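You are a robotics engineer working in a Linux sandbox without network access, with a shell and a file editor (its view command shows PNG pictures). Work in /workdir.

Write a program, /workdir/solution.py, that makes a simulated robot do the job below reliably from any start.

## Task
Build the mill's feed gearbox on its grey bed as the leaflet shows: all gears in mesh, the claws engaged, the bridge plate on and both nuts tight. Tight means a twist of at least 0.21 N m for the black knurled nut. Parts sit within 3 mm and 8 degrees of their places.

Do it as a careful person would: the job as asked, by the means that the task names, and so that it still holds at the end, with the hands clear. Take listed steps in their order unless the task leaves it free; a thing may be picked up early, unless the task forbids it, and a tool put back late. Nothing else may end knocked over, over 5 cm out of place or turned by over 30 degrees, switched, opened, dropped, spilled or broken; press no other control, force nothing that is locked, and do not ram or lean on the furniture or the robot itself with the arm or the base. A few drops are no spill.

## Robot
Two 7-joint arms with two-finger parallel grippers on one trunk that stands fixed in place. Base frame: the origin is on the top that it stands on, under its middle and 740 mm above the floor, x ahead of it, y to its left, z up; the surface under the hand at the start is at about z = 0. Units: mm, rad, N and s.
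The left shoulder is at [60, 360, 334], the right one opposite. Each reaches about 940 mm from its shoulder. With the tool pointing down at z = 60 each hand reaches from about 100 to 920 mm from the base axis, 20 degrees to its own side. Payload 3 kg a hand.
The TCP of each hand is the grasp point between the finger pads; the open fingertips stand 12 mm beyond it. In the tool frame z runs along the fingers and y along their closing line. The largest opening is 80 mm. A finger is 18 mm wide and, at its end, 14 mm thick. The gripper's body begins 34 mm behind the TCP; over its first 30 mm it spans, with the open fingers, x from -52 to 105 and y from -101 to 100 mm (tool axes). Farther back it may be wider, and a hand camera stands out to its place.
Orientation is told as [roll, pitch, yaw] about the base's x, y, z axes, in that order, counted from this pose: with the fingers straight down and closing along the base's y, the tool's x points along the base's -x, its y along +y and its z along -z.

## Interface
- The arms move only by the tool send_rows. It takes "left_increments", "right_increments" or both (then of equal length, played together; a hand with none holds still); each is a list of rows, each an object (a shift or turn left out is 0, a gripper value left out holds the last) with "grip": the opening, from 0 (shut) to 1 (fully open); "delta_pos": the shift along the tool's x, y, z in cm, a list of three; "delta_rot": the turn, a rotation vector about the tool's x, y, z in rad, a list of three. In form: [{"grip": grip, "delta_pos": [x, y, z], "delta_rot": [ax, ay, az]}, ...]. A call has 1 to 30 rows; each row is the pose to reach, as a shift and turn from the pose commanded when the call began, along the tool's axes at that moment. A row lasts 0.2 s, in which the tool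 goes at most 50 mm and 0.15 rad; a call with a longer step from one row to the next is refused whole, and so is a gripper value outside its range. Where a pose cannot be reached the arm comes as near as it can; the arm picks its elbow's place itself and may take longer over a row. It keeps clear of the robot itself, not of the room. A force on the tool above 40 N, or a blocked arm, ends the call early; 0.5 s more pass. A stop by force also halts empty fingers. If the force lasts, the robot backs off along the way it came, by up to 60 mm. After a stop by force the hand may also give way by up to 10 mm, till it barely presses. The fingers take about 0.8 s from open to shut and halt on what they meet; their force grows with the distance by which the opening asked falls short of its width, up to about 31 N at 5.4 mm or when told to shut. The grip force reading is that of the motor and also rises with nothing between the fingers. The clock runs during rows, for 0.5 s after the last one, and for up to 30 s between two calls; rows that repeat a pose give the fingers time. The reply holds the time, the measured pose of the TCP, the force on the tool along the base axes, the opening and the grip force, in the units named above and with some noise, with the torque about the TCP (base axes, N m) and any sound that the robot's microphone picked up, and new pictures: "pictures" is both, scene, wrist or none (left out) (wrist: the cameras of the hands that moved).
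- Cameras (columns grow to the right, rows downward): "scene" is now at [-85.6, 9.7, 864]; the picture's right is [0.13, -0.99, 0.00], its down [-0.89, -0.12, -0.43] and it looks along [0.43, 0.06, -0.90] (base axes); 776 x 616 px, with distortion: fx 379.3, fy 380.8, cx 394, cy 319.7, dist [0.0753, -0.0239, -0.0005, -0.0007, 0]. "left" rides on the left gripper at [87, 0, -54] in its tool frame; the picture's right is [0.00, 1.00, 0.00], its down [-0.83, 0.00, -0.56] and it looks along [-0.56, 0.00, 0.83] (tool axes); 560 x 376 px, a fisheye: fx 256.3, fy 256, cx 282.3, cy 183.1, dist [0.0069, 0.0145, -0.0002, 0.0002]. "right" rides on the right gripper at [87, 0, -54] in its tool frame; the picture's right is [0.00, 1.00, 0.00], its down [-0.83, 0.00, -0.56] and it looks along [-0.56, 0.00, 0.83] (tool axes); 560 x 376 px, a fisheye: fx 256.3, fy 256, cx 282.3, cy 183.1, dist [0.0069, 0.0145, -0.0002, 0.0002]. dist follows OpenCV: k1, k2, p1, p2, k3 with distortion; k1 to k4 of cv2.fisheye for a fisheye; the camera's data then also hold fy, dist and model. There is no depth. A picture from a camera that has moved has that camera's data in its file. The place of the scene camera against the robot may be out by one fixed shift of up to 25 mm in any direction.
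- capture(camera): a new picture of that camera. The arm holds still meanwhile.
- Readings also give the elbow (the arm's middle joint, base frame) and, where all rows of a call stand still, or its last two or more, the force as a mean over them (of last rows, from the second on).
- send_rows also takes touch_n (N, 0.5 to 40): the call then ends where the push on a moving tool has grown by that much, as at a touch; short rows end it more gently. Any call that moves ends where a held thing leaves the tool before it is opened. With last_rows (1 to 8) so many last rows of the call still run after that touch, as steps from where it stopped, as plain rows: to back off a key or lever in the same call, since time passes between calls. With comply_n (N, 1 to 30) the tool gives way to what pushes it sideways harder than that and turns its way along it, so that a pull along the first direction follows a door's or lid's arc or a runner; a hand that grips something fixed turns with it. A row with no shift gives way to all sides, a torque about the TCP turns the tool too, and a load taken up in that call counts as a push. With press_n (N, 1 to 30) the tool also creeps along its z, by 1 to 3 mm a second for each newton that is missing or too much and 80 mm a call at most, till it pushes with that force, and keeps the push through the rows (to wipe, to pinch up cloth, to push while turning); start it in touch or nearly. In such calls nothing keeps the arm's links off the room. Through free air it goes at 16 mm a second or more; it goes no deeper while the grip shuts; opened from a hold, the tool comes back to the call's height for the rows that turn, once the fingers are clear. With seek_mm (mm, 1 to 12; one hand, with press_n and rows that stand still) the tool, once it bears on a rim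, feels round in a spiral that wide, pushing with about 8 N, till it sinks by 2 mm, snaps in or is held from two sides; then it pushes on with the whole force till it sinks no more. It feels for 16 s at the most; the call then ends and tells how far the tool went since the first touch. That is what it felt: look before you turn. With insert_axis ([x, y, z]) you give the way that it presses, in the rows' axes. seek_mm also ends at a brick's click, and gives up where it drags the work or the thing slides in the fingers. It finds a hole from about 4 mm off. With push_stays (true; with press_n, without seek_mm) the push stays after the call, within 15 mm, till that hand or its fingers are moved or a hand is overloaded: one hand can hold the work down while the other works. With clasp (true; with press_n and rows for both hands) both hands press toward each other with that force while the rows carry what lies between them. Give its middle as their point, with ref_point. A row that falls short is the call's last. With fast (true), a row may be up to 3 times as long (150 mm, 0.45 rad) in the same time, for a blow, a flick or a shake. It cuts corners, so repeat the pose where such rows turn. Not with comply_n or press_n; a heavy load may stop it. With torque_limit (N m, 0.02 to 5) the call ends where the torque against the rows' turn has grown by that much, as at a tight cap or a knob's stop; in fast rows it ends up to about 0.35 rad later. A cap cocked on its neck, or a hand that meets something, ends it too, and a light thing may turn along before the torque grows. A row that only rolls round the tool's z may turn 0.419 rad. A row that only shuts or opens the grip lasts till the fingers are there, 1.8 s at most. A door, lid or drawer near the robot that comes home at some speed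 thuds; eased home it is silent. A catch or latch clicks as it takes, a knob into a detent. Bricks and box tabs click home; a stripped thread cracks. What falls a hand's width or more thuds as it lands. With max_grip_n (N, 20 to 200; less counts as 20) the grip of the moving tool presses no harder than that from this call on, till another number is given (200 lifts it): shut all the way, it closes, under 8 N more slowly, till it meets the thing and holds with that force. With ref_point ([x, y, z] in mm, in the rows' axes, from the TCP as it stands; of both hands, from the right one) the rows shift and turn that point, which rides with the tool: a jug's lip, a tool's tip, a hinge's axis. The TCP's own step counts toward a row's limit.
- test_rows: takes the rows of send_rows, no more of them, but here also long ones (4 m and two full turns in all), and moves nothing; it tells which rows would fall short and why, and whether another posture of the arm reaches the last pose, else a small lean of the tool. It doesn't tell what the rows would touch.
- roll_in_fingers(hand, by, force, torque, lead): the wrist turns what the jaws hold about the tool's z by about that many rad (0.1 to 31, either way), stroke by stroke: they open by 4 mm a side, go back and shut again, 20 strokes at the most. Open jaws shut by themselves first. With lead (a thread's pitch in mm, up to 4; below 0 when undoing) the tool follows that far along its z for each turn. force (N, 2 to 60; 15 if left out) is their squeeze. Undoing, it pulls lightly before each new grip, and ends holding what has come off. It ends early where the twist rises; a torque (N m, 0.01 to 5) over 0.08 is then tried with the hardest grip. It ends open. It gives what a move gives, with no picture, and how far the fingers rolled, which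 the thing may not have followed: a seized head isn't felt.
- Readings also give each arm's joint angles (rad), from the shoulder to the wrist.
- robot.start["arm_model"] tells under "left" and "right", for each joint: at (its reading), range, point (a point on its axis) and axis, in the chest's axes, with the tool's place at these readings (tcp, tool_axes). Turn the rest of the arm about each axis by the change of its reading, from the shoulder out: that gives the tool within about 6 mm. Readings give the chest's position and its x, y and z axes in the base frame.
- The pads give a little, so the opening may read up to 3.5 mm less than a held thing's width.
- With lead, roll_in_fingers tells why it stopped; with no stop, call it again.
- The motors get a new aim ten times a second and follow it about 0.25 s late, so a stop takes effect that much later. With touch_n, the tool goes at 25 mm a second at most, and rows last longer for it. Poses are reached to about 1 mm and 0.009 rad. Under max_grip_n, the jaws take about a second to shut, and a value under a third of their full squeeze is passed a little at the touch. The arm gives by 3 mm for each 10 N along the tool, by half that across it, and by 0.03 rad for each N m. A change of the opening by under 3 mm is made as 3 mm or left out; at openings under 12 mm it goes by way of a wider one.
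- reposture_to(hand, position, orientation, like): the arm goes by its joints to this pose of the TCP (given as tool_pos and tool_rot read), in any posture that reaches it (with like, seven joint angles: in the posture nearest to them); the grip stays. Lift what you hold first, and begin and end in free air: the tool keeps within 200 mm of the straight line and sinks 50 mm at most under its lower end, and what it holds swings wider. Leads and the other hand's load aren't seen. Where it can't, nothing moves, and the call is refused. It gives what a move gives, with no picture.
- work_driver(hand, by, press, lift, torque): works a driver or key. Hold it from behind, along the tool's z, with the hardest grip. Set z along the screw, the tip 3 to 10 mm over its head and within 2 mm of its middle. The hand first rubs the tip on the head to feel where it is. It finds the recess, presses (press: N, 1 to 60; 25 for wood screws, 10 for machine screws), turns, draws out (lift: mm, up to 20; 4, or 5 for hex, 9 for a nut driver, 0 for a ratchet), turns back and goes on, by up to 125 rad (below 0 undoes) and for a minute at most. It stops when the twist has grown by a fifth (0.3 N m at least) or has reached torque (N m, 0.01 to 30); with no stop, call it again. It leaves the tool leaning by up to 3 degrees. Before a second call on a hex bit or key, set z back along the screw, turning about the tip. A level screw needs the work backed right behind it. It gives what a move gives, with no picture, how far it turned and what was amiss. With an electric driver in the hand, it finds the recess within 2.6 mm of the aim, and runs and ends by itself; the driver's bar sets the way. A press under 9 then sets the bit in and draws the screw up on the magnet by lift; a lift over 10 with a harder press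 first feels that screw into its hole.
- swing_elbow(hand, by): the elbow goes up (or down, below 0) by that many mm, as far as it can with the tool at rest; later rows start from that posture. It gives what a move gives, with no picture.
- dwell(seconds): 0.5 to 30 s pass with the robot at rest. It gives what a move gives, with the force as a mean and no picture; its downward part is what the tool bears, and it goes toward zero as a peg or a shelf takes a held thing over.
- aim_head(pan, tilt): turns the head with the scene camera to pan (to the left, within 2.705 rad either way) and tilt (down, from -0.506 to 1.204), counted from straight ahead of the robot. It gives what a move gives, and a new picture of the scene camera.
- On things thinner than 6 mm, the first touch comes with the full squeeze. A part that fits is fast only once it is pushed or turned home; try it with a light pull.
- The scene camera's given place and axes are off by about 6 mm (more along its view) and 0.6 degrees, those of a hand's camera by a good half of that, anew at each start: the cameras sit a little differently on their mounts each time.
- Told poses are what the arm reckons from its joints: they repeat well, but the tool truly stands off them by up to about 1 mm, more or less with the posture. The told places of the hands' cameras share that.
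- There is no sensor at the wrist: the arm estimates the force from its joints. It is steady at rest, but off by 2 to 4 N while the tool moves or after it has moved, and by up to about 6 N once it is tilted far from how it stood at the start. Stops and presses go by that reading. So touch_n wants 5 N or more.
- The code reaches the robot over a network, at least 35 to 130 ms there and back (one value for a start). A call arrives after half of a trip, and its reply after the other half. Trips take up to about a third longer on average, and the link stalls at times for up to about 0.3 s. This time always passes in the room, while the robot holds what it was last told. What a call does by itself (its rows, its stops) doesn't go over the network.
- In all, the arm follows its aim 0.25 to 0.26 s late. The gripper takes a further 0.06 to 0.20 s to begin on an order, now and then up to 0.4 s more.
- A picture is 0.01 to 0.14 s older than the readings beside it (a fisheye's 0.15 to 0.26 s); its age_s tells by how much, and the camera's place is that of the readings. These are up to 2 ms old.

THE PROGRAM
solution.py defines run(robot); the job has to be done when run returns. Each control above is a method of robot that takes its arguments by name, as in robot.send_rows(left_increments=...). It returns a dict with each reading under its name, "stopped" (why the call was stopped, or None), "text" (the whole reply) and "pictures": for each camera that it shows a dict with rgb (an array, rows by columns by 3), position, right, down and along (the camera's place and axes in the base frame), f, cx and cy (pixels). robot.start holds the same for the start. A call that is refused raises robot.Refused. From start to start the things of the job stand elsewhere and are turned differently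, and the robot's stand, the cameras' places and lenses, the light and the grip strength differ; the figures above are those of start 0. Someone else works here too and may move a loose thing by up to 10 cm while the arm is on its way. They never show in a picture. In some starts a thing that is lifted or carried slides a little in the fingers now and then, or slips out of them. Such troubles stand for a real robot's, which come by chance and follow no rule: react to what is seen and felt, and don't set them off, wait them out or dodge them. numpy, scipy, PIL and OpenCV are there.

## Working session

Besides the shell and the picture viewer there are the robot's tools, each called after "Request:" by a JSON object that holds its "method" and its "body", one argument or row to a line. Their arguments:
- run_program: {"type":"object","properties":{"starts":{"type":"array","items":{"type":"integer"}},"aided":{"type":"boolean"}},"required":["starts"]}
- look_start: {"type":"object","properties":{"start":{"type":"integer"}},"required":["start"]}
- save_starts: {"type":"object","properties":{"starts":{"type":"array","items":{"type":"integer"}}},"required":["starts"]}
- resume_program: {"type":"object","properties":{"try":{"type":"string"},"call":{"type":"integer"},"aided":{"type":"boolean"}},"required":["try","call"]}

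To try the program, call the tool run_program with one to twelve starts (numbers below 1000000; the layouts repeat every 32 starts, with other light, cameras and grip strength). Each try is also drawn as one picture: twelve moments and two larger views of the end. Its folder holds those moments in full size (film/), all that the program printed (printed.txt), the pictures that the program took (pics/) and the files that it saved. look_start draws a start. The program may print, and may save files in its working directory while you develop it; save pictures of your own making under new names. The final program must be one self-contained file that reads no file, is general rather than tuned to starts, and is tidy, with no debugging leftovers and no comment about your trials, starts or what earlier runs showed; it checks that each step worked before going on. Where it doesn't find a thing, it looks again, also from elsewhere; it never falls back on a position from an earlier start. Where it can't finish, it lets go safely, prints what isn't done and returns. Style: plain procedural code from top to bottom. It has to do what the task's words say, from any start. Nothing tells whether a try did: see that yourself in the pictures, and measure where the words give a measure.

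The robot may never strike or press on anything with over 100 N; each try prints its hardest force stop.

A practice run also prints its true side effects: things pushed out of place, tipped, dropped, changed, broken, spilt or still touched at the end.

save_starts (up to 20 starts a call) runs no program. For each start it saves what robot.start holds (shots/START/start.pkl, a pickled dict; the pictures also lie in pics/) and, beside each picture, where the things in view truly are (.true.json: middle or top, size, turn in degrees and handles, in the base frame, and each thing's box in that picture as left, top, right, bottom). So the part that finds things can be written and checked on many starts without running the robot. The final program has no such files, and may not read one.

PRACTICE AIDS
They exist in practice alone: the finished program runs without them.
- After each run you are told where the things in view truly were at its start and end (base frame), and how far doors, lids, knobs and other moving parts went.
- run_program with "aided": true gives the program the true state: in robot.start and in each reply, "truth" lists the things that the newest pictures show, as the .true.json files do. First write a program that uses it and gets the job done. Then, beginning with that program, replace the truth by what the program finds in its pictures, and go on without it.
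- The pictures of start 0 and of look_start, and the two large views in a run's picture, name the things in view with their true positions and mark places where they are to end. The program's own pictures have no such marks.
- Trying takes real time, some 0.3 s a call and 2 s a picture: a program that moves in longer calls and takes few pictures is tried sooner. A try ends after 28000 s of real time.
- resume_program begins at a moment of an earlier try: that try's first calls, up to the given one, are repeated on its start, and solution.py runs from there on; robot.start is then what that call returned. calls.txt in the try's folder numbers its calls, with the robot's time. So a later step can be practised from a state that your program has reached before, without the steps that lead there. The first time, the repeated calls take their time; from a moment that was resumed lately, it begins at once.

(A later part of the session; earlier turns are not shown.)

```bash
cd /workdir && wc -l src/*.py && cat src/a_head.py src/b_arm.py
```

```text
   256 src/a_head.py
   189 src/b_arm.py
   117 src/c_see.py
    88 src/d_fit.py
   158 src/e_survey.py
   156 src/f_plan.py
   294 src/f_refind.py
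   624 src/g_steps.py
    79 src/x_kin.py
    60 src/x_vis.py
    41 src/y_dbg.py
    21 src/z_drop.py
     5 src/z_peek.py
     9 src/z_survey.py
    40 src/z_t1.py
     7 src/z_t2.py
    19 src/z_t3.py
    37 src/z_t4.py
    40 src/z_t5.py
    26 src/z_t6.py
    35 src/z_t7.py
    28 src/z_t8.py
    11 src/z_t9.py
  2340 total
"""Builds the mill's feed gearbox on its bed. Lengths are in mm, angles in rad, forces in N."""
import cv2
import numpy as np
from scipy.optimize import least_squares
from scipy.spatial import KDTree
from scipy.spatial.transform import Rotation
import pickle, time  #DBG

UP = np.array([0., 0., 1.])
LEVEL = np.eye(3)[:2]
RING = np.array([(np.cos(angle), np.sin(angle), 0.) for angle in np.arange(36) * np.pi / 18])
ALL_YAWS = np.arange(24) * np.pi / 12

# The robot.
HANDS = ('right', 'left')
OTHER = {'right': 'left', 'left': 'right'}
SIDE = {'right': 1, 'left': -1}
DOWNWARD = np.diag([-1., 1., -1.])      # the tool's axes at roll = pitch = yaw = 0
UPPER_ARM, ELBOW_CRANK, FOREARM, WRIST_CRANK, HAND_LENGTH = 316., 82.5, 384., 88., 206.7
MOUNT = np.array([87., 0., -54.]), np.array([[0., -.827, -.5622], [1., 0., 0.], [0., -.5622, .827]])
BRACKET = (80., 36.)                            # how far the mast's bracket hides the bench, ahead and sideways
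TRAVEL_HEIGHT, APPROACH_HEIGHT = 195., 165.     # of the TCP, for moves by the joints and for straight ones
TILTS = (0., .2, .35, -.35, .5, -.45, .6, -.55, .7, .8, .9, 1., 1.1)    # of the hand, where it cannot come straight down
DIPS = (-.42, -.55)                             # tilts in which it takes a lying part to stand it up
FINGER_ROOM, NARROW_ROOM = 14., 2.              # how much wider than a part the fingers come down
RELEASE_ROOM = 9.                               # and go up
MOST_SLIDE = 6.5                                # by which a part may have slid down in the fingers
DETOUR_COST = 20.                               # of putting a part down and taking it again
NUT_GRIP = 30.                                  # which limits the twist on a nut
DRAG_PRESS = 6.

# Where a hand looks over the bench from: angle toward the other arm, distance from its shoulder, height and tilt.
NEAR_SPOTS = [(inward, 400., 300., .45) for inward in (-.35, .15, .65, 1.15)]
FAR_SPOTS = [(inward, 540., 290., .25) for inward in (1.1, .6, .1, -.5)] + [(inward, 400., 300., .45) for inward in (-.9, -1.45)]

# The bed. Places on it are counted along its length from the middle axle, positive toward the nearer stud.
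BED_MIDDLE, BED_TOP, HOLE_RADIUS = -7.5, 20., 5.2
AXLE_PLACES, AXLE_TOP = (52.5, 0., -52.5), 81.
STUD_PLACES, STUD_TOP, THREAD_PITCH = (100., -115.), 86., 1.25
STAND_PLACES, STAND_FLOOR, STAND_PLAY = (-40., 0., 40.), 6., .18
KIT_REACH = 440.        # the kit lies within this distance to either side of its bed
WALL_DISTANCE = 470.    # behind the bed

# Colours as middle and spread of (log brightness, log red/green, log blue/green) against the mat.
COLOURS = {
    'mat': ((0., 0., 0.), (2., .07, .06)),
    'grey': ((.25, .17, .11), (.3, .06, .06)),
    'bright': ((.85, .19, .15), (.33, .06, .06)),
    'black': ((-.2, .17, .18), (.35, .07, .07)),
    'cream': ((.75, .25, 0.), (.35, .06, .07)),
    'brass': ((.3, .38, -.85), (.6, .14, .3)),
    'copper': ((-.1, .56, -.3), (.6, .17, .2)),
    'wood': ((.1, .46, -.28), (.35, .08, .1)),
    'blue': ((0., .03, .33), (.6, .1, .11)),
}

# The things as they stand upright, with heights from their foot.
#   size: length, width and height of a flat thing      body: (radius, bottom, top) of a round thing's cylinders
#   rims: (radius, height) of its sharp edges           teeth: their number and outer radius
#   face: (inner radius, outer radius, height) of the coloured face by which it is known
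#   grips: (width between the fingers, height of the TCP, steepest tilt of the hand)
#   lying: height of the foot and slope of the axis when it lies on its side
THINGS = {
    'bed': dict(size=(265., 84., BED_TOP), colour='grey'),
    'lugs': dict(size=(310., 26., 10.), colour='grey'),
    'stand': dict(size=(128., 48., 20.), colour='wood'),
    'plate': dict(size=(244., 30., 10.), colour='bright', grips=[(30., 13.5, .35)]),
    'stud': dict(body=[(4., 0., 66.)], rims=[(3., 66.)]),
    'axle': dict(body=[(5., 0., 76.)], rims=[(2.9, 0.), (2.9, 76.)], colour='bright', face=(0., 3., 76.),
                 grips=[(10., 63., 1.1)], lying=(5., 0.), reversible=True),
    'axle in its hole': dict(body=[(5., 14., 76.)], rims=[(6., 14.), (2.9, 76.)]),
    'bush': dict(body=[(12.4, 0., 4.), (7.9, 4., 47.)], colour='copper', face=(4.5, 8., 47.),
                 rims=[(5., 0.), (12.4, 0.), (12.4, 4.), (7.9, 46.8), (5., 46.8)],
                 grips=[(16., 42., 1.1)], lying=(12.7, -.104)),
    'black gear': dict(body=[(14.5, 0., 12.), (12.2, 12., 42.)], teeth=(14, 20.), colour='black', face=(8.5, 12.2, 42.),
                       rims=[(8.2, 0.), (14.5, 0.), (14.5, 11.2), (12.2, 41.3), (8.2, 41.3)],
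                       grips=[(24., 39., 1.1)], lying=(22., -.24)),
    'steel gear': dict(body=[(31.7, 0., 12.), (13.6, 12., 18.)], teeth=(28, 37.5), colour='bright', face=(14., 32., 12.), height=23.,
                       rims=[(8.1, 0.), (31.7, 0.), (31.7, 11.), (13.6, 17.2), (8.1, 17.2)],
                       grips=[(27., 24.7, .35), (74., 13.5, .85)], lying=(37., 0.)),
    'spacer': dict(body=[(12.3, 0., 23.)], colour='bright', face=(8.5, 12.3, 22.5),
                   rims=[(8.1, 0.), (12.3, 0.), (12.3, 22.1), (8.1, 22.1)],
                   grips=[(24., 26., 1.)], lying=(12., 0.), reversible=True),
    'brass gear': dict(body=[(17., 5., 17.), (12., 17., 24.)], teeth=(16, 22.5), colour='brass',
                       face=(9., 18., 20.), rims=[(8.1, 5.5), (17., 5.5), (17., 16.3), (12., 23.3), (8.1, 23.3)],
                       grips=[(44., 19., 1.), (24., 30., .35)], lying=(22., 0.)),
    'cream gear': dict(body=[(29.3, 0., 12.), (13.6, 12., 19.)], teeth=(26, 35.), colour='cream', face=(9., 30., 12.),
                       rims=[(8.1, 0.), (29.3, 0.), (29.3, 11.), (13.6, 18.), (8.1, 18.)],
                       grips=[(69., 13.5, .85), (27., 25., .35)], lying=(34.5, 0.)),
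    'pillar': dict(body=[(10.2, 0., 48.)], colour='blue', face=(4., 10.3, 47.5),
                   rims=[(4., 0.), (10.2, 0.), (10.2, 47.2), (4., 47.2)],
                   grips=[(20., 42., 1.1)], lying=(10., 0.), reversible=True),
    'nut': dict(body=[(8.7, 0., 5.), (14.8, 5., 17.)], colour='black', face=(5., 14.4, 17.),
                rims=[(4.4, .3), (8.7, .3), (8.7, 5.), (14.8, 5.5), (14.8, 16.2), (4.4, 16.2)],
                grips=[(29., 17., 1.)], lying=(14.6, 0.)),
}
SMALL_PARTS = ('nut', 'spacer')

# The leaflet's steps as (part, place on the bed, height of the part's foot when it is home).
STEPS = ([('axle', along, 5.) for along in AXLE_PLACES] + [('bush', along, 20.) for along in AXLE_PLACES] +
         [('black gear', 52.5, 24.), ('steel gear', 0., 24.), ('spacer', -52.5, 24.), ('brass gear', 0., 42.),
          ('cream gear', -52.5, 47.)] + [('pillar', along, 20.) for along in STUD_PLACES] +
         [('plate', BED_MIDDLE, 68.)] + [('nut', along, 78.) for along in STUD_PLACES])

# Parts that may have to be turned to go home: between which heights teeth or claws meet end on, and the turns to try.
TURNS = {'steel gear': (10.7, 13.3, (.11, .055, -.055, .028, -.083, .083, -.028)),
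         'cream gear': (10.7, 13.3, (.12, .06, -.06, .03, -.09, .09, -.03)),
         'brass gear': (2., 9.5, (.7, -.7, .35, -.35, 1.05, -1.05)),
         'plate': (0., 0., (.012, -.012, .024, -.024))}

S = {}      # all that the program has learnt so far


class Stuck(Exception):
    """A step cannot be finished."""


class Dropped(Exception):
    """The part has left the fingers."""


# ---------------------------------------------------------------- geometry

def turn(axis, angle):
    x, y, z = axis
    k = np.array([[0., -z, y], [z, 0., -x], [-y, x, 0.]])
    return np.eye(3) + np.sin(angle) * k + (1 - np.cos(angle)) * k @ k


def turn_vector(matrix):
    return cv2.Rodrigues(matrix)[0].ravel()


def dot(a, b):
    return np.sum(a * b, -1, keepdims=True)


def unit(vector):
    return vector / np.sqrt(dot(vector, vector))


def wrap(angle, period=2 * np.pi):
    return (angle + period / 2) % period - period / 2


def heading(angle):
    return np.stack([np.cos(angle), np.sin(angle), np.zeros_like(angle)], -1)


def bearing(vector):
    return float(np.arctan2(vector[1], vector[0]))


def at_height(point, z):
    return np.array([point[0], point[1], z], float)


def apart(a, b):
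    return float(np.hypot(a[0] - b[0], a[1] - b[1]))


def floor_grid(centre, reach_x, reach_y, cell):
    xs, ys = (centre[axis] + np.linspace(-reach, reach, round(2 * reach / cell) + 1) for axis, reach in enumerate((reach_x, reach_y)))
    return np.dstack(np.meshgrid(xs, ys, [0.], indexing='ij'))


def yaw_of(axes):
    return bearing(axes[:, 1]) - np.pi / 2


def tool_axes(yaw, tilt=0.):
    """Fingers down; a tilt about the closing line lifts the camera's side of the hand."""
    return turn(UP, yaw) @ turn((0., 1., 0.), tilt) @ DOWNWARD


# ---------------------------------------------------------------- things
# A thing has a kind, the place of its foot, a yaw, and a lean by which its top is tipped toward that yaw.

def add_thing(kind, place, yaw=0., loose=True):
    S['things'].append(dict(kind=kind, place=place, yaw=yaw, lean=0., loose=loose, failed=set()))
    return S['things'][-1]


def is_flat(kind):
    return 'size' in THINGS[kind]


def height_of(kind):
    return THINGS[kind]['size'][2] if is_flat(kind) else THINGS[kind].get('height', THINGS[kind]['body'][-1][2])


def axes_of(thing):
    return turn(UP, thing['yaw']) @ turn((0., 1., 0.), thing['lean'])


def middle_of(thing):
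    return thing['place'] + axes_of(thing)[:, 2] * height_of(thing['kind']) / 2


def shell(kind):
    """The cylinders of a round thing, teeth included."""
    body = THINGS[kind]['body']
    widest = max(body)[0]
    return [(THINGS[kind].get('teeth', (0, widest))[1] if radius == widest else radius, bottom, top) for radius, bottom, top in body]


def column(radius, bottom, top):
    rings = [(r, top) for r in np.arange(radius, 0, -8.)] + [(radius, z) for z in np.arange(bottom, top - 3, 10.)]
    return np.vstack([r * RING[::1 if r > 14 else 3] + z * UP for r, z in rings])


def cloud(thing):
    """Points on the outside of a thing."""
    if is_flat(thing['kind']):
        length, width, top = THINGS[thing['kind']]['size']
        face = floor_grid((0, 0), length / 2, width / 2, 4.)
        edge = np.vstack([face[0], face[-1], face[:, 0], face[:, -1]])
        points = np.vstack([face.reshape(-1, 3) + top * UP] + [edge + z * UP for z in np.arange(0., top, 5.)])
    else:
        points = np.vstack([column(*piece) for piece in shell(thing['kind'])])
    return thing['place'] + points @ axes_of(thing).T


def top_of(thing):
    return cloud(thing)[:, 2].max()


def footprint(thing, points, margin):
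    """Which of these points lie within the margin of a thing, seen from above."""
    kind = thing['kind']
    local = np.abs((points - middle_of(thing)) @ turn(UP, thing['yaw']))[..., :2]
    if is_flat(kind):
        return (local - np.array(THINGS[kind]['size'][:2]) / 2).max(-1) < margin
    if is_lying(thing):
        return (local - (height_of(kind) / 2, max(shell(kind))[0])).max(-1) < margin
    return np.linalg.norm(local, axis=-1) < max(shell(kind))[0] + margin


def is_lying(thing):
    return 0 < thing['lean'] < np.pi


def is_on_pin(thing):
    return thing['place'][2] > BED_TOP and not thing['lean'] and not is_flat(thing['kind'])


def others_than(thing):
    return [other for other in S['things'] if other is not thing]


def on_bed(hand, along, z=0.):
    """A point over the bed's middle line, as that arm reckons it."""
    x, y, yaw = S['bed'][hand]
    return np.array([x, y, z]) + along * heading(yaw)


# ---------------------------------------------------------------- the arms

def call(name, **arguments):
    reply = getattr(S['robot'], name)(**arguments)
    if 'left_tool_pos' in reply:
        S['reading'] = reply
    if reply.get('stopped') and ('touch_n' not in arguments or 'passed its limit' in reply['stopped']): log('   STOP', name, reply['stopped'][:150], [pose(h)[0] for h in HANDS])  #DBG
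    if 'sound' in reply.get('text', ''): log('   SOUND', reply['text'][reply['text'].find('sound'):][:80])  #DBG
    return reply


def pose(hand):
    reading = S['reading']
    axes = Rotation.from_euler('xyz', reading[hand + '_tool_rot']).as_matrix() @ DOWNWARD
    return np.array(reading[hand + '_tool_pos']), axes


def opening(hand):
    return S['reading'][hand + '_gripper_width']


def shoulder(hand):
    return np.array(S['model'][hand]['point'][0]) + S['chest']


def around_shoulder(hand, inward, distance, z, tilt=0.):
    """The pose at that angle (toward the other arm) and distance from a shoulder, with the camera on the near side."""
    angle = SIDE[hand] * inward
    return at_height(shoulder(hand) + distance * heading(angle), z), tool_axes(angle, tilt)


def posture(hand, pos, axes):
    """The easiest joint angles for a pose and how strained they are, or None where there are none.
    They are sought over the last joint's range and both ways of the wrist. The left arm mirrors the right."""
    mirror = np.array([1., SIDE[hand], 1.])
    tool_x, tool_y, tool_z = (axes * np.outer(mirror, mirror)).T
    q7 = np.tile(np.arange(-3.4, 1.85, .1), 2)[:, None]
    crank = np.sin(q7) * tool_y - np.cos(q7) * tool_x
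    wrist = (pos - shoulder(hand)) * mirror - HAND_LENGTH * tool_z - WRIST_CRANK * crank

    bends = np.linspace(3.1, .5, 60)
    along = FOREARM + UPPER_ARM * np.cos(bends) + ELBOW_CRANK * np.sin(bends)
    across = ELBOW_CRANK * (np.cos(bends) - 1) - UPPER_ARM * np.sin(bends)
    span = np.sqrt(dot(wrist, wrist))
    q4, along, across = (np.interp(span, np.hypot(along, across), table) for table in (bends, along, across))

    ratio = along / np.hypot(dot(wrist, crank), dot(wrist, tool_z))
    way = np.repeat([-1, 1], len(q7) // 2)[:, None]
    q6 = wrap(np.arctan2(dot(wrist, crank), dot(wrist, tool_z)) + way * np.arccos(np.minimum(ratio, 1)))
    forearm = np.cos(q6) * tool_z + np.sin(q6) * crank
    fore_x = (wrist - along * forearm) / across
    upper, upper_x = np.cos(q4) * forearm - np.sin(q4) * fore_x, np.sin(q4) * forearm + np.cos(q4) * fore_x
    wrist_x = np.sin(q6) * tool_z - np.cos(q6) * crank
    q5 = np.arctan2(dot(wrist_x, np.cross(forearm, fore_x)), dot(wrist_x, fore_x))
    lean = np.where(dot(upper * (1, 1, 0), wrist) < 0, -1, 1)
    q1 = np.arctan2(lean * upper[:, 1:2], lean * upper[:, :1])
    q2 = lean * np.arccos(np.clip(upper[:, 2:], -1, 1))
    hinge = heading(q1[:, 0] + np.pi / 2)
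    q3 = np.arctan2(dot(upper_x, hinge), dot(upper_x, np.cross(hinge, upper)))

    joints = np.hstack([q1, q2, q3, q4, q5, q6, q7])
    low, high = np.transpose(S['model'][hand]['range'])
    elbow_height = UPPER_ARM * upper[:, 2] + ELBOW_CRANK * upper_x[:, 2]
    valid = ((joints > low + .035) & (joints < high - .035)).all(1) & (ratio[:, 0] < 1) & (q4[:, 0] > .62)
    valid &= (elbow_height > 0) & (np.abs(q5[:, 0]) < 1.7) & (wrist[:, 2] + shoulder(hand)[2] > 150)
    if not valid.any():
        return None
    twisted = np.abs(q5) * (1.5 + 200 * np.maximum(q4 - 2.9, 0))
    strain = (320 - elbow_height) / 80 + (twisted + .15 * (q7 + .7) ** 2 + 6 * np.maximum(np.abs(q4 - 1.9) - .9, 0))[:, 0]
    best = np.where(valid, strain, np.inf).argmin()
    return joints[best], strain[best]


def tool_pose(hand, joints):
    model = S['model'][hand]
    pos, axes = np.array(model['tcp']), np.transpose(model['tool_axes'])
    for point, axis, angle in list(zip(model['point'], model['axis'], joints - model['at']))[::-1]:
        pos, axes = point + turn(axis, angle) @ (pos - point), turn(axis, angle) @ axes
    return pos + S['chest'], axes


def check_hold(hand):
    held = S['held']
    if held and held['hand'] == hand:
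        if 'left the tool' in (S['reading']['stopped'] or '') or opening(hand) < held['width'] - 5:
            raise Dropped


def jump(hand, pos, axes):
    """Goes to a pose by the joints, if the way is clear. Tells whether it got there."""
    found = posture(hand, pos, axes)
    if found is None or not way_is_clear(hand, found[0]):
        return False
    try:
        reply = call('reposture_to', hand=hand, position=pos.tolist(), like=found[0].tolist(),
                     orientation=Rotation.from_matrix(axes @ DOWNWARD).as_euler('xyz').tolist())
    except S['robot'].Refused as refusal:
        log('   refused', hand, pose(hand)[0], pos, np.array(S['reading'][hand + '_joint angles']), found[0], refusal)  #DBG
        return False
    arrived = not reply['stopped'] and np.linalg.norm(pose(hand)[0] - pos) < 5
    S['aim'][hand] = (pos, axes) if arrived else pose(hand)
    check_hold(hand)
    return arrived


def row_to(hand, pos, axes, share=1.):
    start, start_axes = S['aim'][hand]
    return dict(delta_pos=(share * start_axes.T @ (pos - start) / 10).tolist(),
                delta_rot=(share * turn_vector(start_axes.T @ axes)).tolist())


def can_reach(hand, *poses):
    """Whether the hand can go straight from one of these poses to the next."""
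    text = call('test_rows', **{hand + '_increments': [row_to(hand, *goal) for goal in poses]})['text']
    if 'fall short' in text: log('   test_rows', hand, poses[-1][0], text[text.find('row '):][:110])  #DBG
    return 'fall short' not in text


def has_posture(hand, pos, axes):
    """Whether the robot has any posture for that pose which is clear of its own body."""
    text = call('test_rows', **{hand + '_increments': [row_to(hand, pos, axes)]})['text']
    if 'no clear posture' in text: log('   no posture', hand, pos, '%.2f' % yaw_of(axes))  #DBG
    return 'no clear posture' not in text


def move(hand, pos=None, axes=None, width=None, step=40., rest=0, **options):
    """Goes straight to a pose in steps, sets the opening, and then holds still for some rows. Tells whether it got there."""
    start, start_axes = S['aim'][hand]
    pos = start if pos is None else pos
    axes = start_axes if axes is None else axes
    steps = max(np.linalg.norm(pos - start) / step, np.linalg.norm(turn_vector(start_axes.T @ axes)) / .12)
    count = int(np.clip(np.ceil(steps), 1, 30 - rest))
    rows = [row_to(hand, pos, axes, min(number / count, 1)) for number in range(1, count + rest + 1)]
    if width is not None:
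        rows = [dict(row, grip=float(np.clip(width / 80, 0, 1))) for row in rows]
    reply = call('send_rows', **{hand + '_increments': rows}, **options)
    arrived = not reply['stopped'] and np.linalg.norm(pose(hand)[0] - pos) < 4
    S['aim'][hand] = (pos, axes) if arrived and 'press_n' not in options else pose(hand)
    check_hold(hand)
    return arrived


def downward(hand):
    return (S['aim'][hand][1].T @ -UP).tolist()


def set_opening(hand, width):
    move(hand, width=width, rest=3)


def rise(hand, z=APPROACH_HEIGHT):
    pos = S['aim'][hand][0]
    if pos[2] < z - 1:
        move(hand, at_height(pos, z))


def place_of(hand, foot):
    """Where a foot is that rides with the hand and is given in the tool's axes."""
    pos, axes = pose(hand)
    return pos + axes @ foot


def carry(hand, foot, place, axes=None, **options):
    axes = S['aim'][hand][1] if axes is None else axes
    return move(hand, place - axes @ foot, axes, **options)


def lower(hand, foot, goal, z, step=2.):
    """Lowers a foot over the goal till it is at z, or touches twice at one height. Returns its height."""
    touched_at = np.inf
    for _ in range(8):
        aim = max(place_of(hand, foot)[2] - 29 * step, z)
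        arrived = carry(hand, foot, at_height(goal, aim), step=step, touch_n=8)
        height = place_of(hand, foot)[2]
        if height < z + 3 and (aim == z or not arrived) or not arrived and touched_at < height + 1.5:
            break
        if not arrived:
            touched_at = height
            carry(hand, foot, at_height(goal, height + 2))
    log('   down' if S['held'] else '   felt', place_of(hand, foot) - at_height(goal, 0), (S['reading']['stopped'] or '')[:18], S['reading'][hand + '_wrist_force'])  #DBG
    return height


def look(hand):
    move(hand, rest=1, pictures='wrist')
    keep(hand, S['reading']['pictures'][hand])  #DBG
    return make_view(hand, S['reading']['pictures'][hand], *pose(hand))
```

```bash
cd /workdir && cat src/f_plan.py src/f_refind.py
```

```text
# ---------------------------------------------------------------- keeping clear

def robot_body(hand, margin):
    """Points on the mast, the arms' bases and the other arm's shoulder."""
    mast = at_height(S['chest'], 0.)
    pieces = [(mast, 55., 0., 15.), (mast, 37., 15., 140.), (mast - (35., 0., 0.), 37., 140., 450.),
              (shoulder(OTHER[hand]), 100., 240., 420.)]
    pieces += [(shoulder(arm), *piece) for arm in HANDS for piece in ((88., 0., 140.), (62., 140., 240.))]
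    return np.vstack([at_height(centre, 0.) + column(radius + margin, *ends) for centre, radius, *ends in pieces])


def obstacles(hand, skip, steps=()):
    """Points on all that stands about, but for one thing, and on the parts of these steps as they will sit."""
    seated = [dict(kind=kind, place=on_bed(hand, along, seat), yaw=S['bed'][hand][2], lean=0.) for kind, along, seat in steps]
    return np.vstack([S['clutter'], robot_body(hand, 18. if steps else 0.)] + [cloud(thing) for thing in others_than(skip) + seated])


def gaps(points, pos, axes, width, reach=19.):
    """How far each piece of the hand is from the nearest of these points, as far as they are within reach of the hand."""
    inner = min(width, 80.) / 2
    pieces = np.array([
        [(-9, inner, -10), (9, inner + 14, 12)],        # finger tips
        [(-11, inner, -34), (11, inner + 28, -10)],     # finger roots
        [(-20, 0, -100), (31, 102, -34)],               # body
        [(-31, 0, -100), (31, 50, -52)],                # palm
        [(-53, 0, -100), (-20, 18, -42)],               # plug
        [(31, 0, -100), (106, 18, -42)],                # camera
    ], np.float32)
    local = np.float32((points - pos) @ axes)
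    local = local[(np.abs(local + (0, 0, 120)) < np.add((106, 106, 132), reach)).all(1), None]
    local[..., 1] = np.abs(local[..., 1])
    x, y, z = local.transpose(2, 0, 1)
    wrist = np.maximum(np.hypot(x, y) - np.clip(-z / 2 - 3, 47, 64), z + 100)
    return np.hstack([np.maximum(pieces[:, 0] - local, local - pieces[:, 1]).max(2), wrist]).min(0, initial=99.)


def sees_past_mast(place, pos, axes):
    """Whether the bracket on the mast leaves the hand's camera a free line to that place."""
    line = np.linspace(place, pos + axes @ MOUNT[0], 12)[3:] - S['chest']
    return not (np.abs(line[:, :2]) < BRACKET).all(1).any()


def above(pos, axes, z, slant):
    """The point at that height on the line that rises from a pose, with that slant toward the camera's side."""
    return pos + (z - pos[2]) * (UP + slant * heading(yaw_of(axes)))


def ways_to(hand, points, place, foot, width, tilt, yaws, slant=0.):
    """The poses, as (cost, position, axes), in which the hand can come down among these points till a foot
    (given in the tool's axes) is at that place; the roomiest and easiest first. Where there are few, finer turns are tried."""
    points = points[np.linalg.norm(points[:, :2] - place[:2], axis=1) < 330]
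    ways, finer = [], []
    for yaw in yaws:
        axes = tool_axes(yaw, tilt)
        pos = place - axes @ foot
        over = above(pos, axes, APPROACH_HEIGHT, slant)
        low = sees_past_mast(place, pos, axes) and posture(hand, pos, axes)
        high = low and posture(hand, over, axes)
        if high:
            room = np.minimum(gaps(points, pos, axes, width), gaps(points, over, axes, 80.))
            for z in pos[2] + np.array([15., 35., 60.] if slant else []):
                room = np.minimum(room, gaps(points, above(pos, axes, z, slant), axes, width))
            if room.min() > 0:
                ways.append((10 * np.exp(-room / 4).sum() + max(low[1], high[1]) + 4 * abs(tilt), pos, axes))
            if room.min() > -6 and yaws is ALL_YAWS:
                finer += [yaw + change for change in (-.1, -.05, .05, .1)]
    if finer and len(ways) < 6:
        ways += ways_to(hand, points, place, foot, width, tilt, finer, slant)
    return sorted(ways, key=lambda way: way[0])


# ---------------------------------------------------------------- getting about

def in_the_open(hand, pos, axes):
    """The pose above and ahead of this one that is far enough from the robot's body for a move by the joints."""
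    x = pos[0]
    for centre, radius in ((shoulder(OTHER[hand]), 295.), (S['chest'], 240.), (shoulder(hand), 310.)):
        if abs(pos[1] - centre[1]) < radius:
            x = max(x, centre[0] + np.sqrt(radius ** 2 - (pos[1] - centre[1]) ** 2))
    spot = np.array([x, pos[1], max(pos[2], TRAVEL_HEIGHT)])
    return spot, turn(UP, bearing(spot - shoulder(hand)) - bearing(pos - shoulder(hand))) @ axes


def way_is_clear(hand, joints):
    """Whether the hand and its load pass all tall things when the arm goes evenly to these joint angles.
    What is not part of the kit gets a wider berth."""
    held = S['held'] if S['held'] and S['held']['hand'] == hand else dict(thing=None, points=np.zeros((1, 3)))
    path = [tool_pose(hand, between) for between in np.linspace(S['reading'][hand + '_joint angles'], joints, 25)]
    kit = np.vstack([np.zeros((1, 3))] + [cloud(thing) for thing in others_than(held['thing'])])
    for points, berth in ((kit, 13.), (S['clutter'], 45.)):
        points = points[points[:, 2] > 40]
        tree = KDTree(points)
        room = [min(gaps(points, pos, axes, 80., berth).min(), tree.query(pos + held['points'] @ axes.T, distance_upper_bound=berth)[0].min(), berth)
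                for pos, axes in path]
        if min(room) < min(room[0], room[-1]) - 1 - berth / 15:
            log('   way not clear', path[0][0], path[-1][0], np.array(room).round())  #DBG
            return False
    return True


def withdraw(hand):
    rise(hand)
    pos, axes = S['aim'][hand]
    spot, spot_axes = in_the_open(hand, pos, axes)
    if np.linalg.norm(spot - pos) > 1:
        move(hand, spot, spot_axes)


def swing(hand, pos, axes):
    """Takes a hand from wherever it is to a pose in the open. Where it needs room it goes by way of high points
    near the shoulder, if need be in its easiest attitude, and then by way of higher ones."""
    withdraw(hand)
    start, start_axes = S['aim'][hand]
    for z in (280., 400.):
        for point, kept_axes in ((start, start_axes), (start, None), (pos, None), (pos, axes)):
            if jump(hand, pos, axes):
                return True
            spot, easy_axes = around_shoulder(hand, SIDE[hand] * bearing(point - shoulder(hand)), 420., z)
            if not jump(hand, in_the_open(hand, spot, easy_axes)[0], easy_axes if kept_axes is None else kept_axes):
                rise(hand, z)
    return jump(hand, pos, axes)


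def make_way_for(hand):
    if S['working'] != hand:
        roomy = hand == 'right' or (S['bed'] and S['bed'][hand][1] < 150)
        swing(OTHER[hand], *around_shoulder(OTHER[hand], -1.4 if roomy else -.4, 500., 380.))
        S['working'] = hand


def travel(hand, pos, axes, *beyond):
    """Brings a hand to a pose over the bench from which it can go straight on to the poses beyond,
    with the other arm out of the way. Tells whether it got there."""
    spot, spot_axes = in_the_open(hand, pos, axes)
    if posture(hand, spot, spot_axes) is None:
        return False
    make_way_for(hand)
    if not swing(hand, spot, spot_axes):
        return False
    if np.allclose(spot, pos) and not beyond:
        return True
    return can_reach(hand, (pos, axes), *beyond) and move(hand, pos, axes)


def come_over(hand, ways, slant=0.):
    """Brings the hand over its goal in the first of these ways that the robot can go down in. Tells whether it did."""
    tried = []
    for _, pos, axes in ways:
        make_way_for(hand)
        if len(tried) < 4 and all(abs(wrap(yaw_of(axes) - yaw)) > .12 for yaw in tried) and has_posture(hand, pos, axes):
            tried.append(yaw_of(axes))
            if travel(hand, above(pos, axes, APPROACH_HEIGHT, slant), axes, (pos, axes)):
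                return True
    return False


# ---------------------------------------------------------------- keeping track of the parts

def shift_thing(thing, place, yaw):
    spin = wrap(yaw - thing['yaw'], np.pi)
    if thing['kind'] == 'stand':
        for axle in S['things']:
            if axle['kind'] == 'axle' and axle['loose'] and axle['place'][2] == STAND_FLOOR:
                axle.update(place=place + turn(UP, spin) @ (axle['place'] - thing['place']), failed=set())
    thing.update(place=place, yaw=thing['yaw'] + spin, failed=set())


def follow_moves(view):
    """Takes note of loose things near the hand that no longer stand where they stood."""
    for thing in S['things']:
        if not thing['loose'] or thing['lean'] or thing['place'][2] > 0 or apart(thing['place'], camera_place(view)[0]) > 270:
            continue
        others, grid = [other for other in others_than(thing) if other['kind'] != 'axle'], floor_grid(thing['place'], 130, 130, 2.)
        here = best_spot([view], thing['kind'], grid, others, thing['place'])
        if here[0] < .25 and all(shows(view, thing['place'] + z * UP, 15.) for z in (10., height_of(thing['kind']))):
            score, place, yaw = best_spot([view], thing['kind'], grid, others)
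            log('   gone', thing['kind'], thing['place'], '%.2f' % here[0], '-> %.2f' % score, place, 'err %.1f' % terr(thing, S['reading'].get('truth')))  #DBG
            if score > max(.33, 2 * here[0]):
                log('   MOVED', thing['kind'], 'err %.1f' % terr(dict(thing, place=place), S['reading'].get('truth')))  #DBG
                shift_thing(thing, place, yaw)


def posed(thing, middle, yaw, lean):
    """A copy of a round thing in that attitude, resting on the level of that point with its middle over it."""
    copy = dict(thing, place=np.zeros(3), yaw=yaw, lean=lean)
    rest = THINGS[thing['kind']]['lying'][0] if is_lying(copy) else height_of(thing['kind']) if lean else 0.
    return dict(copy, place=middle + at_height(-middle_of(copy), rest))


def silhouette(view, thing):
    mask = np.zeros(view['open'].shape, np.float32)
    pieces = [cloud(thing)] if is_flat(thing['kind']) else [
        thing['place'] + np.vstack([radius * RING + z * UP for z in ends]) @ axes_of(thing).T for radius, *ends in shell(thing['kind'])]
    for points in pieces:
        cv2.fillConvexPoly(mask, cv2.convexHull(np.int32(project(view, points) * 4)), 1, shift=2)
    return mask


def evidence_of(view, thing):
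    """How much each pixel looks like this part, and whether it counts: flat things are a background, others hide it."""
    coloured = np.minimum(2 * likeness(view, THINGS[thing['kind']]['colour']), 1)
    evidence, weight = np.maximum(coloured, .6 - 1.2 * likeness(view, 'mat')), view['open'].copy()
    for other in others_than(thing):
        covered = cv2.dilate(silhouette(view, other), np.ones((5, 5))) > 0
        if is_flat(other['kind']):
            evidence[covered] = (coloured * (1 - likeness(view, THINGS[other['kind']]['colour'])))[covered]
        else:
            weight[covered] = 0
    return evidence, weight


def shape_scores(view, evidence, weight, thing, shifts):
    """How well the pixels that look like a part fill its silhouette, and no more, with the part shifted by each of these."""
    inside = silhouette(view, thing)
    wider = cv2.dilate(inside, np.ones((9, 9)))
    x, y, width, height = cv2.boundingRect(np.uint8(wider))
    if min(width, height) < 10:
        return np.zeros(len(shifts))
    middle = project(view, middle_of(thing)[None])
    corners = project(view, middle_of(thing) + shifts) - middle + (x, y)
    means = []
    for mask in (inside, wider - inside):
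        mask = mask[y:y + height, x:x + width]
        total, seen = (sample(cv2.matchTemplate(image, mask, cv2.TM_CCORR), corners) for image in (evidence * weight, weight))
        means.append(total / np.maximum(seen, .5 * mask.sum() + 1))
    return means[0] - means[1]


def fit_attitude(view, thing, reach=6.):
    """Fits a round thing's place, and its yaw if it lies, to its edges. Returns the fitted copy and its score."""
    place, score = fit_edges([view], thing, LEVEL, reach)
    best = dict(thing, place=place)
    for step in (.12, .04) if is_lying(thing) else ():
        middle = middle_of(best)
        for yaw in best['yaw'] + step * np.array([-2, -1, 1, 2]):
            trial = dict(best, yaw=yaw)
            trial['place'] = trial['place'] + middle - middle_of(trial)
            place, trial_score = fit_edges([view], trial, LEVEL, 1.)
            if trial_score > score:
                best, score = dict(trial, place=place), trial_score
    return best, score


def floor_under(points):
    return np.max([(thing['place'][2] + height_of(thing['kind'])) * footprint(thing, points, 0.)
                   for thing in S['things'] if is_flat(thing['kind'])], 0)


def identify(views, thing, near, reach):
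    """How a round part lies within reach of this point, as a score and a fitted copy."""
    shape, around = THINGS[thing['kind']], floor_grid((0, 0), reach, reach, 2.).reshape(-1, 3)
    groups = [[(0., 0.)], [(yaw, np.pi / 2 - shape['lying'][1]) for yaw in ALL_YAWS[6:18]]]
    if not shape.get('reversible'):
        groups += [[(0., np.pi)], [(yaw + np.pi, lean) for yaw, lean in groups[1]]]
    seen, fits = [(view, *evidence_of(view, thing)) for view in views], []
    floors = floor_under(near + around)
    for floor in np.unique(floors):
        shifts = around[floors == floor]
        for group in groups:
            trials = []
            for yaw, lean in group:
                trial = posed(thing, at_height(near, floor), yaw, lean)
                scores = np.mean([shape_scores(*sight, trial, shifts) for sight in seen], 0)
                trials.append((scores.max(), dict(trial, place=trial['place'] + shifts[scores.argmax()])))
            filled, trial = max(trials, key=lambda entry: entry[0])
            fitted = [fit_attitude(view, trial) for view in views]
            spread = np.ptp([middle_of(fit) for fit, _ in fitted], axis=0).max()
            edges = [(score - .3) * len(outline(fit, camera_place(view)[0])[0]) / 120 for view, (fit, score) in zip(views, fitted)]
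            fits.append((filled + np.mean(edges) - .015 * spread - .035 * trial['lean'], fitted[-1][0]))
            log('      try lean %.2f yaw %.2f floor %.0f' % (trial['lean'], trial['yaw'], floor), middle_of(fitted[-1][0]), 'filled %.2f' % filled, np.array([score for _, score in fitted]), np.array(edges), 'spread %.1f' % spread, '=> %.2f' % fits[-1][0])  #DBG
    return max(fits, key=lambda entry: entry[0])


def straight_edges(view, centre):
    """For each straight edge near a point, the ray to its middle and the normal of the plane in which the camera sees it."""
    eye, axes = camera_place(view)
    colours = sample(view['colours'], project(view, centre + floor_grid((0, 0), 90, 90, .5) @ axes.T))
    edges = []
    for channel in cv2.split(np.uint8(np.clip(110 + colours * (110, 330, 330), 0, 255))):
        lines = cv2.createLineSegmentDetector(quant=1.).detect(channel)[0]
        for ends in [] if lines is None else lines.reshape(-1, 2, 2):
            rays = centre - eye + (ends[:, ::-1] / 2 - 90) @ axes[:, :2].T
            if apart(*ends) > 30:
                edges.append((rays.mean(0), unit(np.cross(*rays))))
    return edges


def axle_lines(views, near):
    """Every line, as a point and a direction, on which an axle near this point would show one of the edges in both views."""
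    (eye, _), (other_eye, _) = map(camera_place, views)
    edges, other_edges = (straight_edges(view, near + 35 * UP) for view in views)
    lines = []
    for ray, normal in edges:
        for _, other_normal in other_edges:
            line = np.cross(normal, other_normal)
            point = eye + ray * ((other_eye - eye) @ other_normal) / (ray @ other_normal)
            if np.linalg.norm(line) > .25 and abs(unit(line)[2]) > .17 and apart(point, near) < 70 and -10 < point[2] < 105:
                lines += [(point + np.linalg.solve([normal, other_normal, line], (side, other_side, 0.)), unit(line * line[2]))
                          for side in (-5., 5.) for other_side in (-5., 5.)]
    return lines


def find_axle_in_stand(views, axle, near):
    """Fits an axle that stands or leans in the stand's hole nearest to this point. Returns a score and a fitted copy."""
    stand = next(thing for thing in S['things'] if thing['kind'] == 'stand')
    holes = [at_height(stand['place'] + along * heading(stand['yaw']), STAND_FLOOR) for along in STAND_PLACES]
    hole, fits = min(holes, key=lambda hole: apart(hole, near)), [(0., axle)]
    if apart(hole, near) > 30 or any(np.linalg.norm(other['place'] - hole) < 10 for other in others_than(axle) if other['kind'] == 'axle'):
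        return fits[0]
    for lean, yaw in [(0., 0.)] + [(lean, yaw) for lean in np.linspace(.07, STAND_PLAY, 4) for yaw in ALL_YAWS]:
        trial = dict(axle, place=hole, yaw=yaw, lean=lean)
        trial['place'], score = fit_edges(views, dict(trial, kind='axle in its hole'), LEVEL, 3.)
        top = 2 * middle_of(trial) - trial['place']
        if all(sample(view['colours'], project(view, top[None]))[0, 0] > 0 for view in views):
            fits.append((score + .04 * (not lean), trial))
    return max(fits, key=lambda fit: fit[0])


def find_raised_axle(views, axle, near):
    """An axle that stands or leans mirrors the mat, so it is known by its edges alone. Returns a score and a fitted copy."""
    lines = axle_lines(views, near) if len(views) == 2 else []
    if not lines:
        return 0., axle
    points, directions = np.array(lines)[:, None].transpose(2, 0, 1, 3)
    points, sides = points + np.arange(-72., 73., 2.)[:, None] * directions, []
    for view in views:
        across, free = unit(np.cross(directions, points - camera_place(view)[0])), dict(view, open=evidence_of(view, axle)[1])
        for side in (across, -across):
            strength = np.cumsum(edge_strength(free, project(view, points + 4.4 * side), project(view, points + 5.6 * side)), 1)
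            sides.append((strength[:, 36:] - strength[:, :-36]) / 36)
    feet = points[:, :-36] - directions
    scores = np.sqrt(np.min(sides, 0) * np.mean(sides, 0)) * (np.abs(feet[..., 2] - 15) < 17)
    fits = []
    for index in np.argsort(-scores.max(1))[:6]:
        line = directions[index, 0]
        trial = dict(axle, place=feet[index, scores[index].argmax()], yaw=bearing(line), lean=np.arccos(line[2]))
        trials = [(trial, [line], 8.)]
        if trial['lean'] < .17:
            middle = middle_of(trial)
            trials = [(dict(axle, place=at_height(middle, floor), lean=0.), LEVEL, 3.) for floor in (floor_under(middle), STAND_FLOOR)]
        for trial, *search in trials:
            place, score = fit_edges(views, trial, *search)
            fits.append((scores[index].max() + score - (.33 if trial['lean'] else .19), dict(trial, place=place)))
    return max(fits, key=lambda fit: fit[0])


def likely_places(views, thing):
    """Places that now look like a part of that kind and did not at first, the likeliest first."""
    kind, home = thing['kind'], at_height(thing['place'], 0.)
    grid = floor_grid((270, S['bed'][S['working']][1]), 420, KIT_REACH + 340, 3.)
    size = max(min(max(shell(kind))[0], 14.), 6.)
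    total, weight = np.zeros((2,) + grid.shape[:2], np.float32)
    for view in views:
        evidence, counts = evidence_of(view, thing)
        pixels = project(view, grid + size * UP)
        share = sample(counts, pixels) * np.float32(400 / np.maximum(np.linalg.norm(grid - camera_place(view)[0], axis=2), 300)) ** 6
        total += share * sample(evidence, pixels)
        weight += share
    radius = np.linalg.norm(floor_grid((0, 0), 51, 51, 3.), axis=2)
    now = total / (weight + .05)
    scores = mean_over(now, radius < size) - mean_over(now, (radius > 36) & (radius < 51))
    before = cv2.dilate(1 - np.minimum(2 * mosaic(S['views'], 'mat', grid, 4.), 1), np.ones((3, 3)))
    for first in S['stock']:
        before[footprint(first, grid, 10 + height_of(first['kind']) / 2)] = 0
    scores -= .7 * mean_over(before, radius < size) + np.linalg.norm(grid - home, axis=2) / 2500
    D['map'] = (now, before, scores)  #DBG
    return [place for score, place, _ in peaks(scores, grid, 3, 45.) if score > .12]


def look_closely(place):
    """Up to two close pictures of a place from different sides."""
    views = []
    for hand in sorted(S['hands'], key=lambda hand: abs(apart(place, shoulder(hand)) - 480) - 100 * (hand == S['working'])):
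        points = obstacles(hand, None)
        for tilt in (0., .35, .7):
            ways = ways_to(hand, points, place, tool_axes(0., tilt).T @ (-50 * np.sin(tilt), 0., -105.), 90., tilt, ALL_YAWS)
            for _ in range(2):
                ways = [way for way in ways if all(abs(wrap(yaw_of(way[2]) - yaw_of(view['axes']))) > 1. for view in views)]
                if come_over(hand, ways):
                    move(hand, at_height(S['aim'][hand][0], 105.), width=80., rest=2)
                    views.append(look(hand))
                if len(views) == 2:
                    return views
    return views


def look_about(point):
    hand, views = S['working'], []
    line = point - shoulder(hand)
    for inward in (0., -.35, .35):
        if travel(hand, *around_shoulder(hand, SIDE[hand] * bearing(line) + inward, np.clip(np.hypot(*line[:2]) + 40, 380, 600), 260., .4)):
            views.append(look(hand))
    return views


def find_plate(views, plate):
    score, place, yaw = best_spot(views, 'plate', floor_grid(plate['place'], 260, 260, 2.), others_than(plate))
    log('   PLATE', score, place, yaw, lost_truth(plate))  #DBG
    if score > .4:
        plate.update(place=place, yaw=yaw, failed=set())
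    return score > .4


def examine(views, thing, near, least_score):
    """How a part is placed near this point, as a fitted copy, or None where it does not show clearly enough."""
    fits = [identify(views, thing, near, 46.)]
    if apart(middle_of(fits[0][1]), near) > 25:
        fits = [identify(views, thing, at_height(middle_of(fits[0][1]), 0.), 20.)]
    if thing['kind'] == 'axle':
        fits += [find_axle_in_stand(views, thing, near), find_raised_axle(views, thing, near)]
    for score, found in fits: log('   CANDIDATE', thing['kind'], near, '%.2f' % score, middle_of(found), 'lean %.2f yaw %.2f' % (found['lean'], found['yaw']), 'truly', lost_truth(thing))  #DBG
    clear = [(fit_edges(views, found, LEVEL, 2.)[1] - .15 * (rank == 2), found) for rank, (score, found) in enumerate(fits) if score > least_score]
    return max(clear, key=lambda fit: fit[0], default=(0., None))[1]


def find_again(thing):
    """Looks for a part that is not as it was: at its last place, close by and all over the bench,
    and then once more for a fainter likeness."""
    rise(S['working'])
    set_opening(S['working'], 80.)
    for stage, least_score in [(stage, least_score) for least_score in (.55, .32) for stage in range(3)]:
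        D['tag'] = 'search_' + thing['kind'][:5]; D['info'] = dict(thing)  #DBG
        views = [] if stage == 0 else look_about(thing['place']) if stage == 1 else look_over_bench()
        if thing['kind'] == 'plate':
            if views and find_plate(views, thing):
                return
            continue
        for place in likely_places(views, thing) if views else [at_height(middle_of(thing), 0.)]:
            D['tag'] = 'close_' + thing['kind'][:5]; D['info'] = dict(thing, near=place)  #DBG
            close = look_closely(place)
            found = close and examine(close, thing, place, least_score)
            if found:
                return thing.update(found, failed=set())
    raise Stuck('the %s was not found again' % thing['kind'])


def measure(view, thing):
    """Measures a part's place closely, unless it sits on a pin. Tells whether it is there."""
    if thing['kind'] == 'plate':
        return fit_plate(view, thing)
    if is_on_pin(thing):
        return True
    found, score = fit_attitude(view, thing, 11. if thing['lean'] else 6.)
    log('   fit', thing['kind'], found['place'], 'moved', found['place'] - thing['place'], '%.2f' % (found['yaw'] - thing['yaw']), 'score %.2f' % score, 'truth %.1f' % terr(found, S['reading'].get('truth')))  #DBG
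    if score < .4 or (thing['place'][2] == 0 and identify([view], thing, thing['place'], 14.)[1]['lean']):
        return False
    thing.update(found)
    return True
```

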